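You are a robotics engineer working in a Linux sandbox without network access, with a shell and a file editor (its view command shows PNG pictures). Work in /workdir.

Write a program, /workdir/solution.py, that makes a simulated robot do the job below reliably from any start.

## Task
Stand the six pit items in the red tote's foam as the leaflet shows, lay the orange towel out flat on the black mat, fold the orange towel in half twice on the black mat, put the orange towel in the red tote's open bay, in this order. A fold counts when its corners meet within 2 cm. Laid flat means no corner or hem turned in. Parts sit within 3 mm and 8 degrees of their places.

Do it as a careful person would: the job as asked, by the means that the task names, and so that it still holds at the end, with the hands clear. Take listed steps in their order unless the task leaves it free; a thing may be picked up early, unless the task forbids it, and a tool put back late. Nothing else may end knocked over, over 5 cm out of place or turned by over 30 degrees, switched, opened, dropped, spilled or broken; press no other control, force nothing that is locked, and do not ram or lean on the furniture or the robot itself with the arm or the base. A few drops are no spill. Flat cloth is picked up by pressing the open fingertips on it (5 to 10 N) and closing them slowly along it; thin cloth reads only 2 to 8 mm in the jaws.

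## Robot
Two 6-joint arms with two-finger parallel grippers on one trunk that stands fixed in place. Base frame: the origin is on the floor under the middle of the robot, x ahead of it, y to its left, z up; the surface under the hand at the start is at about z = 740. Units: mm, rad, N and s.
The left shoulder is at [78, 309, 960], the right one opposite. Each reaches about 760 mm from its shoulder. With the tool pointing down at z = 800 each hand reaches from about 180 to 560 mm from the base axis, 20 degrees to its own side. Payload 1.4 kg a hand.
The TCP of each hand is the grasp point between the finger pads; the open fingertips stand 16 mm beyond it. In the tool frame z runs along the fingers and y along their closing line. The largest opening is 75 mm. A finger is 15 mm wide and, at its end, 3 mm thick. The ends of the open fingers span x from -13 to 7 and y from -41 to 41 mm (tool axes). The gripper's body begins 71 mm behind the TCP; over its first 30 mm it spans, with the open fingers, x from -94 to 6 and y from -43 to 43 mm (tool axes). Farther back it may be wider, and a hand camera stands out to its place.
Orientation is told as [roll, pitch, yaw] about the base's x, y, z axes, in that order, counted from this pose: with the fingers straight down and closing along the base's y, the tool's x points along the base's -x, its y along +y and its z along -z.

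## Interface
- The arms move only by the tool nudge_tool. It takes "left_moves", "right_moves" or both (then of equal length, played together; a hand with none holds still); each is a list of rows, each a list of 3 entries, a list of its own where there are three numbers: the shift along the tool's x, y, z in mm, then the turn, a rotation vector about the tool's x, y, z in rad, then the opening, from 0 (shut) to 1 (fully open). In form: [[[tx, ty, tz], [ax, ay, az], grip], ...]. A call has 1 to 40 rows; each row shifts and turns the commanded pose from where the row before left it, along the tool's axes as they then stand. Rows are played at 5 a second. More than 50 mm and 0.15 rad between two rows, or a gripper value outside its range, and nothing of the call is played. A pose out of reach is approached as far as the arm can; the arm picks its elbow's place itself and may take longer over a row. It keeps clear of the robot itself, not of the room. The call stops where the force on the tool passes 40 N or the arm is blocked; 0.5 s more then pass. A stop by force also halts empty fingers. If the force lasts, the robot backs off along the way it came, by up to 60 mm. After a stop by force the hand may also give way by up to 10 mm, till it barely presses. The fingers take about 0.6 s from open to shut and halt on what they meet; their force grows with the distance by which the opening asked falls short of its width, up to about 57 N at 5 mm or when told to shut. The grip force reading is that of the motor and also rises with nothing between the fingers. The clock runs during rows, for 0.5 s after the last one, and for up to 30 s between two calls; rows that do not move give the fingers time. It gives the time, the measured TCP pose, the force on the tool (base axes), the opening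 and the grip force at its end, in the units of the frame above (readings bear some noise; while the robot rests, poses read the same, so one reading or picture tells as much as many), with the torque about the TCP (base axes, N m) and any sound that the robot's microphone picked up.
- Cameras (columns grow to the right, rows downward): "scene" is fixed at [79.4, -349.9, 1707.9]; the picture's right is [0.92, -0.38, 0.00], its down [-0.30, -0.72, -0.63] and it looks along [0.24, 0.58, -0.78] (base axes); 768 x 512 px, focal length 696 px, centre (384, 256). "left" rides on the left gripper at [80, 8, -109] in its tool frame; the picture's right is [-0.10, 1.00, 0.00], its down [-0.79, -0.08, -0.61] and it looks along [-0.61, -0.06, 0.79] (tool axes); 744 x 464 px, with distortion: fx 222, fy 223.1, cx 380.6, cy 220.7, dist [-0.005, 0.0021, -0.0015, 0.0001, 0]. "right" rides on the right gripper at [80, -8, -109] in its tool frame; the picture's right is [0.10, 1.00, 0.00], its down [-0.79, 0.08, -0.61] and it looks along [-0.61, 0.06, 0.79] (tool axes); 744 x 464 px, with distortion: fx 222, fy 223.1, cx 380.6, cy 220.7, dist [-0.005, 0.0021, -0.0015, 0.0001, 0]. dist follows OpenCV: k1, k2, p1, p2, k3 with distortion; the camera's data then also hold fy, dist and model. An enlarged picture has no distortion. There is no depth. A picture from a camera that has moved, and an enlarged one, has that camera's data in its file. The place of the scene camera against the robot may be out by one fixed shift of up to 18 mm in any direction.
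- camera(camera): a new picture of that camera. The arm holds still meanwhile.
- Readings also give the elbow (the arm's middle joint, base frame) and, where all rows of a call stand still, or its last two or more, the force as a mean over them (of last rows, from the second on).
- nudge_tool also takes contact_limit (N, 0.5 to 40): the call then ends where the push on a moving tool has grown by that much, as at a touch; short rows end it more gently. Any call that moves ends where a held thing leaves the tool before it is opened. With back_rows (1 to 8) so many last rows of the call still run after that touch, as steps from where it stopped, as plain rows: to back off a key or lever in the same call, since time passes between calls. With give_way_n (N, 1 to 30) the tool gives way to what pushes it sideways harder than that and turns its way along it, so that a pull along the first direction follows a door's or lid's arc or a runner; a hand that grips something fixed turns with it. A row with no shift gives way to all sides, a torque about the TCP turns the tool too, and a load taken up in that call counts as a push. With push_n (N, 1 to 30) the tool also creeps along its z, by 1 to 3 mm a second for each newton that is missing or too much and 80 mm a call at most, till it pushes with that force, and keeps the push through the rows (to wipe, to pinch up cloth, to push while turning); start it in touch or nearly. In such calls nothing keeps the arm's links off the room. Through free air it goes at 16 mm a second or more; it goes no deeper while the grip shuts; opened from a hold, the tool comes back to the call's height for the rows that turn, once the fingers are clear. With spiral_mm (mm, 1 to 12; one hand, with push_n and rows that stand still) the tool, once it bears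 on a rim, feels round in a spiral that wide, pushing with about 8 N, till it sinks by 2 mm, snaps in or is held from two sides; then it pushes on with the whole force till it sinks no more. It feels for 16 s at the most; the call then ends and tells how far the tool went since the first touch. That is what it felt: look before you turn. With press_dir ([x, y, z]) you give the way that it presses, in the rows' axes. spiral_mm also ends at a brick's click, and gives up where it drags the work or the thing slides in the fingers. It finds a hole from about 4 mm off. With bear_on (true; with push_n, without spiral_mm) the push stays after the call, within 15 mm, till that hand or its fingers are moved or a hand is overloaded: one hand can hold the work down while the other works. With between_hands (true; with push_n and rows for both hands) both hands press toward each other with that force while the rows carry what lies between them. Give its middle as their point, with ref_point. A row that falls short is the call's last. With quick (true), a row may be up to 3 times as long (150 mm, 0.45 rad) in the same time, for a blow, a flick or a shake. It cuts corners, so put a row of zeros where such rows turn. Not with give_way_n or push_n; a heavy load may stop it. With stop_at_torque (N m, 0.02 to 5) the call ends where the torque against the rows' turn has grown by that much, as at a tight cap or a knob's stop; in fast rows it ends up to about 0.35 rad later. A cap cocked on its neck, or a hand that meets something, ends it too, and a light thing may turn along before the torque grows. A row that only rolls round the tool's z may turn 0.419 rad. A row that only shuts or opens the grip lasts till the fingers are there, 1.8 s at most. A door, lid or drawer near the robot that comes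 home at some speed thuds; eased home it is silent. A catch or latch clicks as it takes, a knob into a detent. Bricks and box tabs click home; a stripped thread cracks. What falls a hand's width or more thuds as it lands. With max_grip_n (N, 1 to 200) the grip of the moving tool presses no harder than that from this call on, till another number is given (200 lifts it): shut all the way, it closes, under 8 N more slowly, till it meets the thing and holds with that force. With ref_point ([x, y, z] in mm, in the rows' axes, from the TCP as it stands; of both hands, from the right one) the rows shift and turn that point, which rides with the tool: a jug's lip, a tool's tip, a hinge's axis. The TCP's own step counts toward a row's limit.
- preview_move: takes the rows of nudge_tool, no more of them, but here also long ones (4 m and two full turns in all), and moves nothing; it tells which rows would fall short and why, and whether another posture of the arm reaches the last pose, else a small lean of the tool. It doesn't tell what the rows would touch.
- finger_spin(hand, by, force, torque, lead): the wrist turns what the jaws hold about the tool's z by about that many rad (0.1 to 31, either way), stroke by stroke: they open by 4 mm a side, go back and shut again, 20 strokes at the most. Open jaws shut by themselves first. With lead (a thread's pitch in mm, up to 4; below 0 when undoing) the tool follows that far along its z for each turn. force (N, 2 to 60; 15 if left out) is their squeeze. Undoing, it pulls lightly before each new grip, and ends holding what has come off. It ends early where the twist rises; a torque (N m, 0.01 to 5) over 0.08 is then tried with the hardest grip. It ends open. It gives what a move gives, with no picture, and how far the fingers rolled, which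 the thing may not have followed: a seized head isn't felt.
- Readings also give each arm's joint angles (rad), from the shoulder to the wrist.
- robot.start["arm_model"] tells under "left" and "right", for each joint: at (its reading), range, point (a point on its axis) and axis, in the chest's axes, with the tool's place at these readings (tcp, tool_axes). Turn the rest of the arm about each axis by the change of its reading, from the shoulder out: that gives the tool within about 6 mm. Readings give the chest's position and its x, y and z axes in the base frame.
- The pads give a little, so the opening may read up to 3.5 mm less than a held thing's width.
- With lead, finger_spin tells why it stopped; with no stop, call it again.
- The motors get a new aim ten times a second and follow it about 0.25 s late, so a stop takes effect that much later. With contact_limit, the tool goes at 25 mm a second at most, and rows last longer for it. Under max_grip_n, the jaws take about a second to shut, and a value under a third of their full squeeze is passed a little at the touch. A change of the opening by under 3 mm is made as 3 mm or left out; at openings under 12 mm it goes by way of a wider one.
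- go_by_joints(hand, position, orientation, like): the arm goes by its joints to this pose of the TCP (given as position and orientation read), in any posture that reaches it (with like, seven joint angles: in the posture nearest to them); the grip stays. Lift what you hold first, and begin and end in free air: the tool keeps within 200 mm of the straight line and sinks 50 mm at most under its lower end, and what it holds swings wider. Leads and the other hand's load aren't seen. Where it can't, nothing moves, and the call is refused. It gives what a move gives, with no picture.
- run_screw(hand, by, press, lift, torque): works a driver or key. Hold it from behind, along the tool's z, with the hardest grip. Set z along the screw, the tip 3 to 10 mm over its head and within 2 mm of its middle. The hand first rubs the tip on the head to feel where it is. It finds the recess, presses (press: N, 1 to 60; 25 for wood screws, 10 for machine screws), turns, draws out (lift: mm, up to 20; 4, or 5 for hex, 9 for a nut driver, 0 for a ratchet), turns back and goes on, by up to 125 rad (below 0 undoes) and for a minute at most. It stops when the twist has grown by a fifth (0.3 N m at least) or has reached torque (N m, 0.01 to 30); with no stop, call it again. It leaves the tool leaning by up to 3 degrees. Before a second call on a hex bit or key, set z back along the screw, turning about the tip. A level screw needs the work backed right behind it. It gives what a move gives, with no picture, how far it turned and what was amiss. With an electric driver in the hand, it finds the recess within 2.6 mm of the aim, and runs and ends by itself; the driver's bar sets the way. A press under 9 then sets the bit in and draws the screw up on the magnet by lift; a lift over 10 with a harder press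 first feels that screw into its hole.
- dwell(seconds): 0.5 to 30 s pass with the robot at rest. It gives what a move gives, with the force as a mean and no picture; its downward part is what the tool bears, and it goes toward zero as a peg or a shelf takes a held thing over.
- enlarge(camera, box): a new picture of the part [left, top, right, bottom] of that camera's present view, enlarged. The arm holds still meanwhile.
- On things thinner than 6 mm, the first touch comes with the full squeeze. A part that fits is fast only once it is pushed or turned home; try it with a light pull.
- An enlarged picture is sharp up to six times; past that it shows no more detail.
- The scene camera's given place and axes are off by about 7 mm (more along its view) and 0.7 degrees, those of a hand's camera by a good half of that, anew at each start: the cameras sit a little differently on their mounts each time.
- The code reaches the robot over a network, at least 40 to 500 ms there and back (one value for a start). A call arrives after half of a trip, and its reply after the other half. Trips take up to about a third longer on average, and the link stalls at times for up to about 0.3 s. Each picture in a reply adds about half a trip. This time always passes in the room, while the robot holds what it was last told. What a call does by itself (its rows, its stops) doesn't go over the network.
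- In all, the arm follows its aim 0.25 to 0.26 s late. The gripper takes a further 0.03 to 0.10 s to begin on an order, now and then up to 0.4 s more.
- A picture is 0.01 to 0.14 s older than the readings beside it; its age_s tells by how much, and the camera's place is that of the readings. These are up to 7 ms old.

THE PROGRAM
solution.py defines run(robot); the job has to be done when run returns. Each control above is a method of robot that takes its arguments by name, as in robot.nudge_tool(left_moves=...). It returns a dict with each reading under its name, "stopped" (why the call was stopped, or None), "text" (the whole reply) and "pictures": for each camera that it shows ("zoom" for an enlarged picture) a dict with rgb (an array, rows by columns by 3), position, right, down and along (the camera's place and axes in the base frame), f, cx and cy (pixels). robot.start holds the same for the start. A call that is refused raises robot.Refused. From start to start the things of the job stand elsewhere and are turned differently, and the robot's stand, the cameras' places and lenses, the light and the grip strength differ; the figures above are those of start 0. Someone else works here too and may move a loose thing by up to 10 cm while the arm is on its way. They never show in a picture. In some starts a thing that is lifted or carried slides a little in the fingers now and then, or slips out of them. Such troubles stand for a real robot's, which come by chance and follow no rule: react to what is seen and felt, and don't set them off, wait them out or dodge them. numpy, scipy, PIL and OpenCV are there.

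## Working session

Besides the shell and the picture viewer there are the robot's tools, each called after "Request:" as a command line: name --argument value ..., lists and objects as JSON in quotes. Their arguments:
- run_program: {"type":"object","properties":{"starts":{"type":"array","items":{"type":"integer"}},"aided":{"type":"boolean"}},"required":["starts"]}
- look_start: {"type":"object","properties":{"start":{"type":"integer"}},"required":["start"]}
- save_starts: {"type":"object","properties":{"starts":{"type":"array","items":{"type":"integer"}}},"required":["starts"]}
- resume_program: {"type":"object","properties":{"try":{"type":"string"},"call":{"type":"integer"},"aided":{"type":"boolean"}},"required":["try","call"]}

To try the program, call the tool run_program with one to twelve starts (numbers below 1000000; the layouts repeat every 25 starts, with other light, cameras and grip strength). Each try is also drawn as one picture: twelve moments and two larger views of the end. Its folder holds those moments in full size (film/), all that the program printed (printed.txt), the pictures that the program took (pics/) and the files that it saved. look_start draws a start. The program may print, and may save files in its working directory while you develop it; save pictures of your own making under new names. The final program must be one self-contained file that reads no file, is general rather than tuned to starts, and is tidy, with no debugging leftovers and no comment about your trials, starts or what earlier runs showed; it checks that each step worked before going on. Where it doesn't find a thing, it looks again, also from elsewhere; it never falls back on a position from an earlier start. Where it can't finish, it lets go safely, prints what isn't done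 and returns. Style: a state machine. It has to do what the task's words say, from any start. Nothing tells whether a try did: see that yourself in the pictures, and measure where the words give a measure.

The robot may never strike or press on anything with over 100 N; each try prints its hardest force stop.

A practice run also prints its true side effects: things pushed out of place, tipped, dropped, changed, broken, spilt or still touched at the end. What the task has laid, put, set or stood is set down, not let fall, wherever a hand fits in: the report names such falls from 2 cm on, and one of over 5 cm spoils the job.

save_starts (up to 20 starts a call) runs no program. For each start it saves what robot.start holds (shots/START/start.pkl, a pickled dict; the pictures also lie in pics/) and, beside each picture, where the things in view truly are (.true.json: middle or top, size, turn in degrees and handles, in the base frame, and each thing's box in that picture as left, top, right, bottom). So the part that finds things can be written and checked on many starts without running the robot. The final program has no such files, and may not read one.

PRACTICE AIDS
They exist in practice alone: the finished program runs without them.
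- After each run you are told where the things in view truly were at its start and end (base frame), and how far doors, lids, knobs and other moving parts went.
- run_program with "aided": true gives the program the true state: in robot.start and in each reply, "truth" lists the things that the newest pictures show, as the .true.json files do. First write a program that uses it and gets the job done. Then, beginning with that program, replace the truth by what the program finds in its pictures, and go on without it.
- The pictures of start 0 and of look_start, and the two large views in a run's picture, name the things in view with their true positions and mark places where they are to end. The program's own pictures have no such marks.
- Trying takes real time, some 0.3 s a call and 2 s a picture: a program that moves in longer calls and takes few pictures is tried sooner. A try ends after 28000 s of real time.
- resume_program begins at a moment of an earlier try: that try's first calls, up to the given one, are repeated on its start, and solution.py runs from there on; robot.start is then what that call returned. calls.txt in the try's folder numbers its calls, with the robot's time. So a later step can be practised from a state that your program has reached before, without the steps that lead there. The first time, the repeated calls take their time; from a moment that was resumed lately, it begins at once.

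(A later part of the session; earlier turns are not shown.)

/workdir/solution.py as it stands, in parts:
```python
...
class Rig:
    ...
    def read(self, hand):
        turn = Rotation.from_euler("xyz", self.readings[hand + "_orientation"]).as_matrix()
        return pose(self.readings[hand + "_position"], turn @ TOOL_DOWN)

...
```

```bash
cd /workdir/dev && ls ../old | tail -5; wc -l ../solution.py; ls -la ../solution.py
```

```text
src089
src090
src091
src092
v074
2963 ../solution.py
-rw-r--r-- 1 agent agent 156114 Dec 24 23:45 ../solution.py
```

```bash
cd /workdir; timeout 8 grep -rIl --include='*.txt' --include='*.md' --include='*.log' -e 'min left' . 2>/dev/null | head -5 | while read f; do echo "$f"; grep -h 'min left' "$f" | tail -2 | cut -c1-400; done; python3 -c "import ast;ast.parse(open('solution.py').read());print('parses')"; grep -nE 'open\(|truth|pickle|imwrite|imread' solution.py | head
```

```text
parses
```

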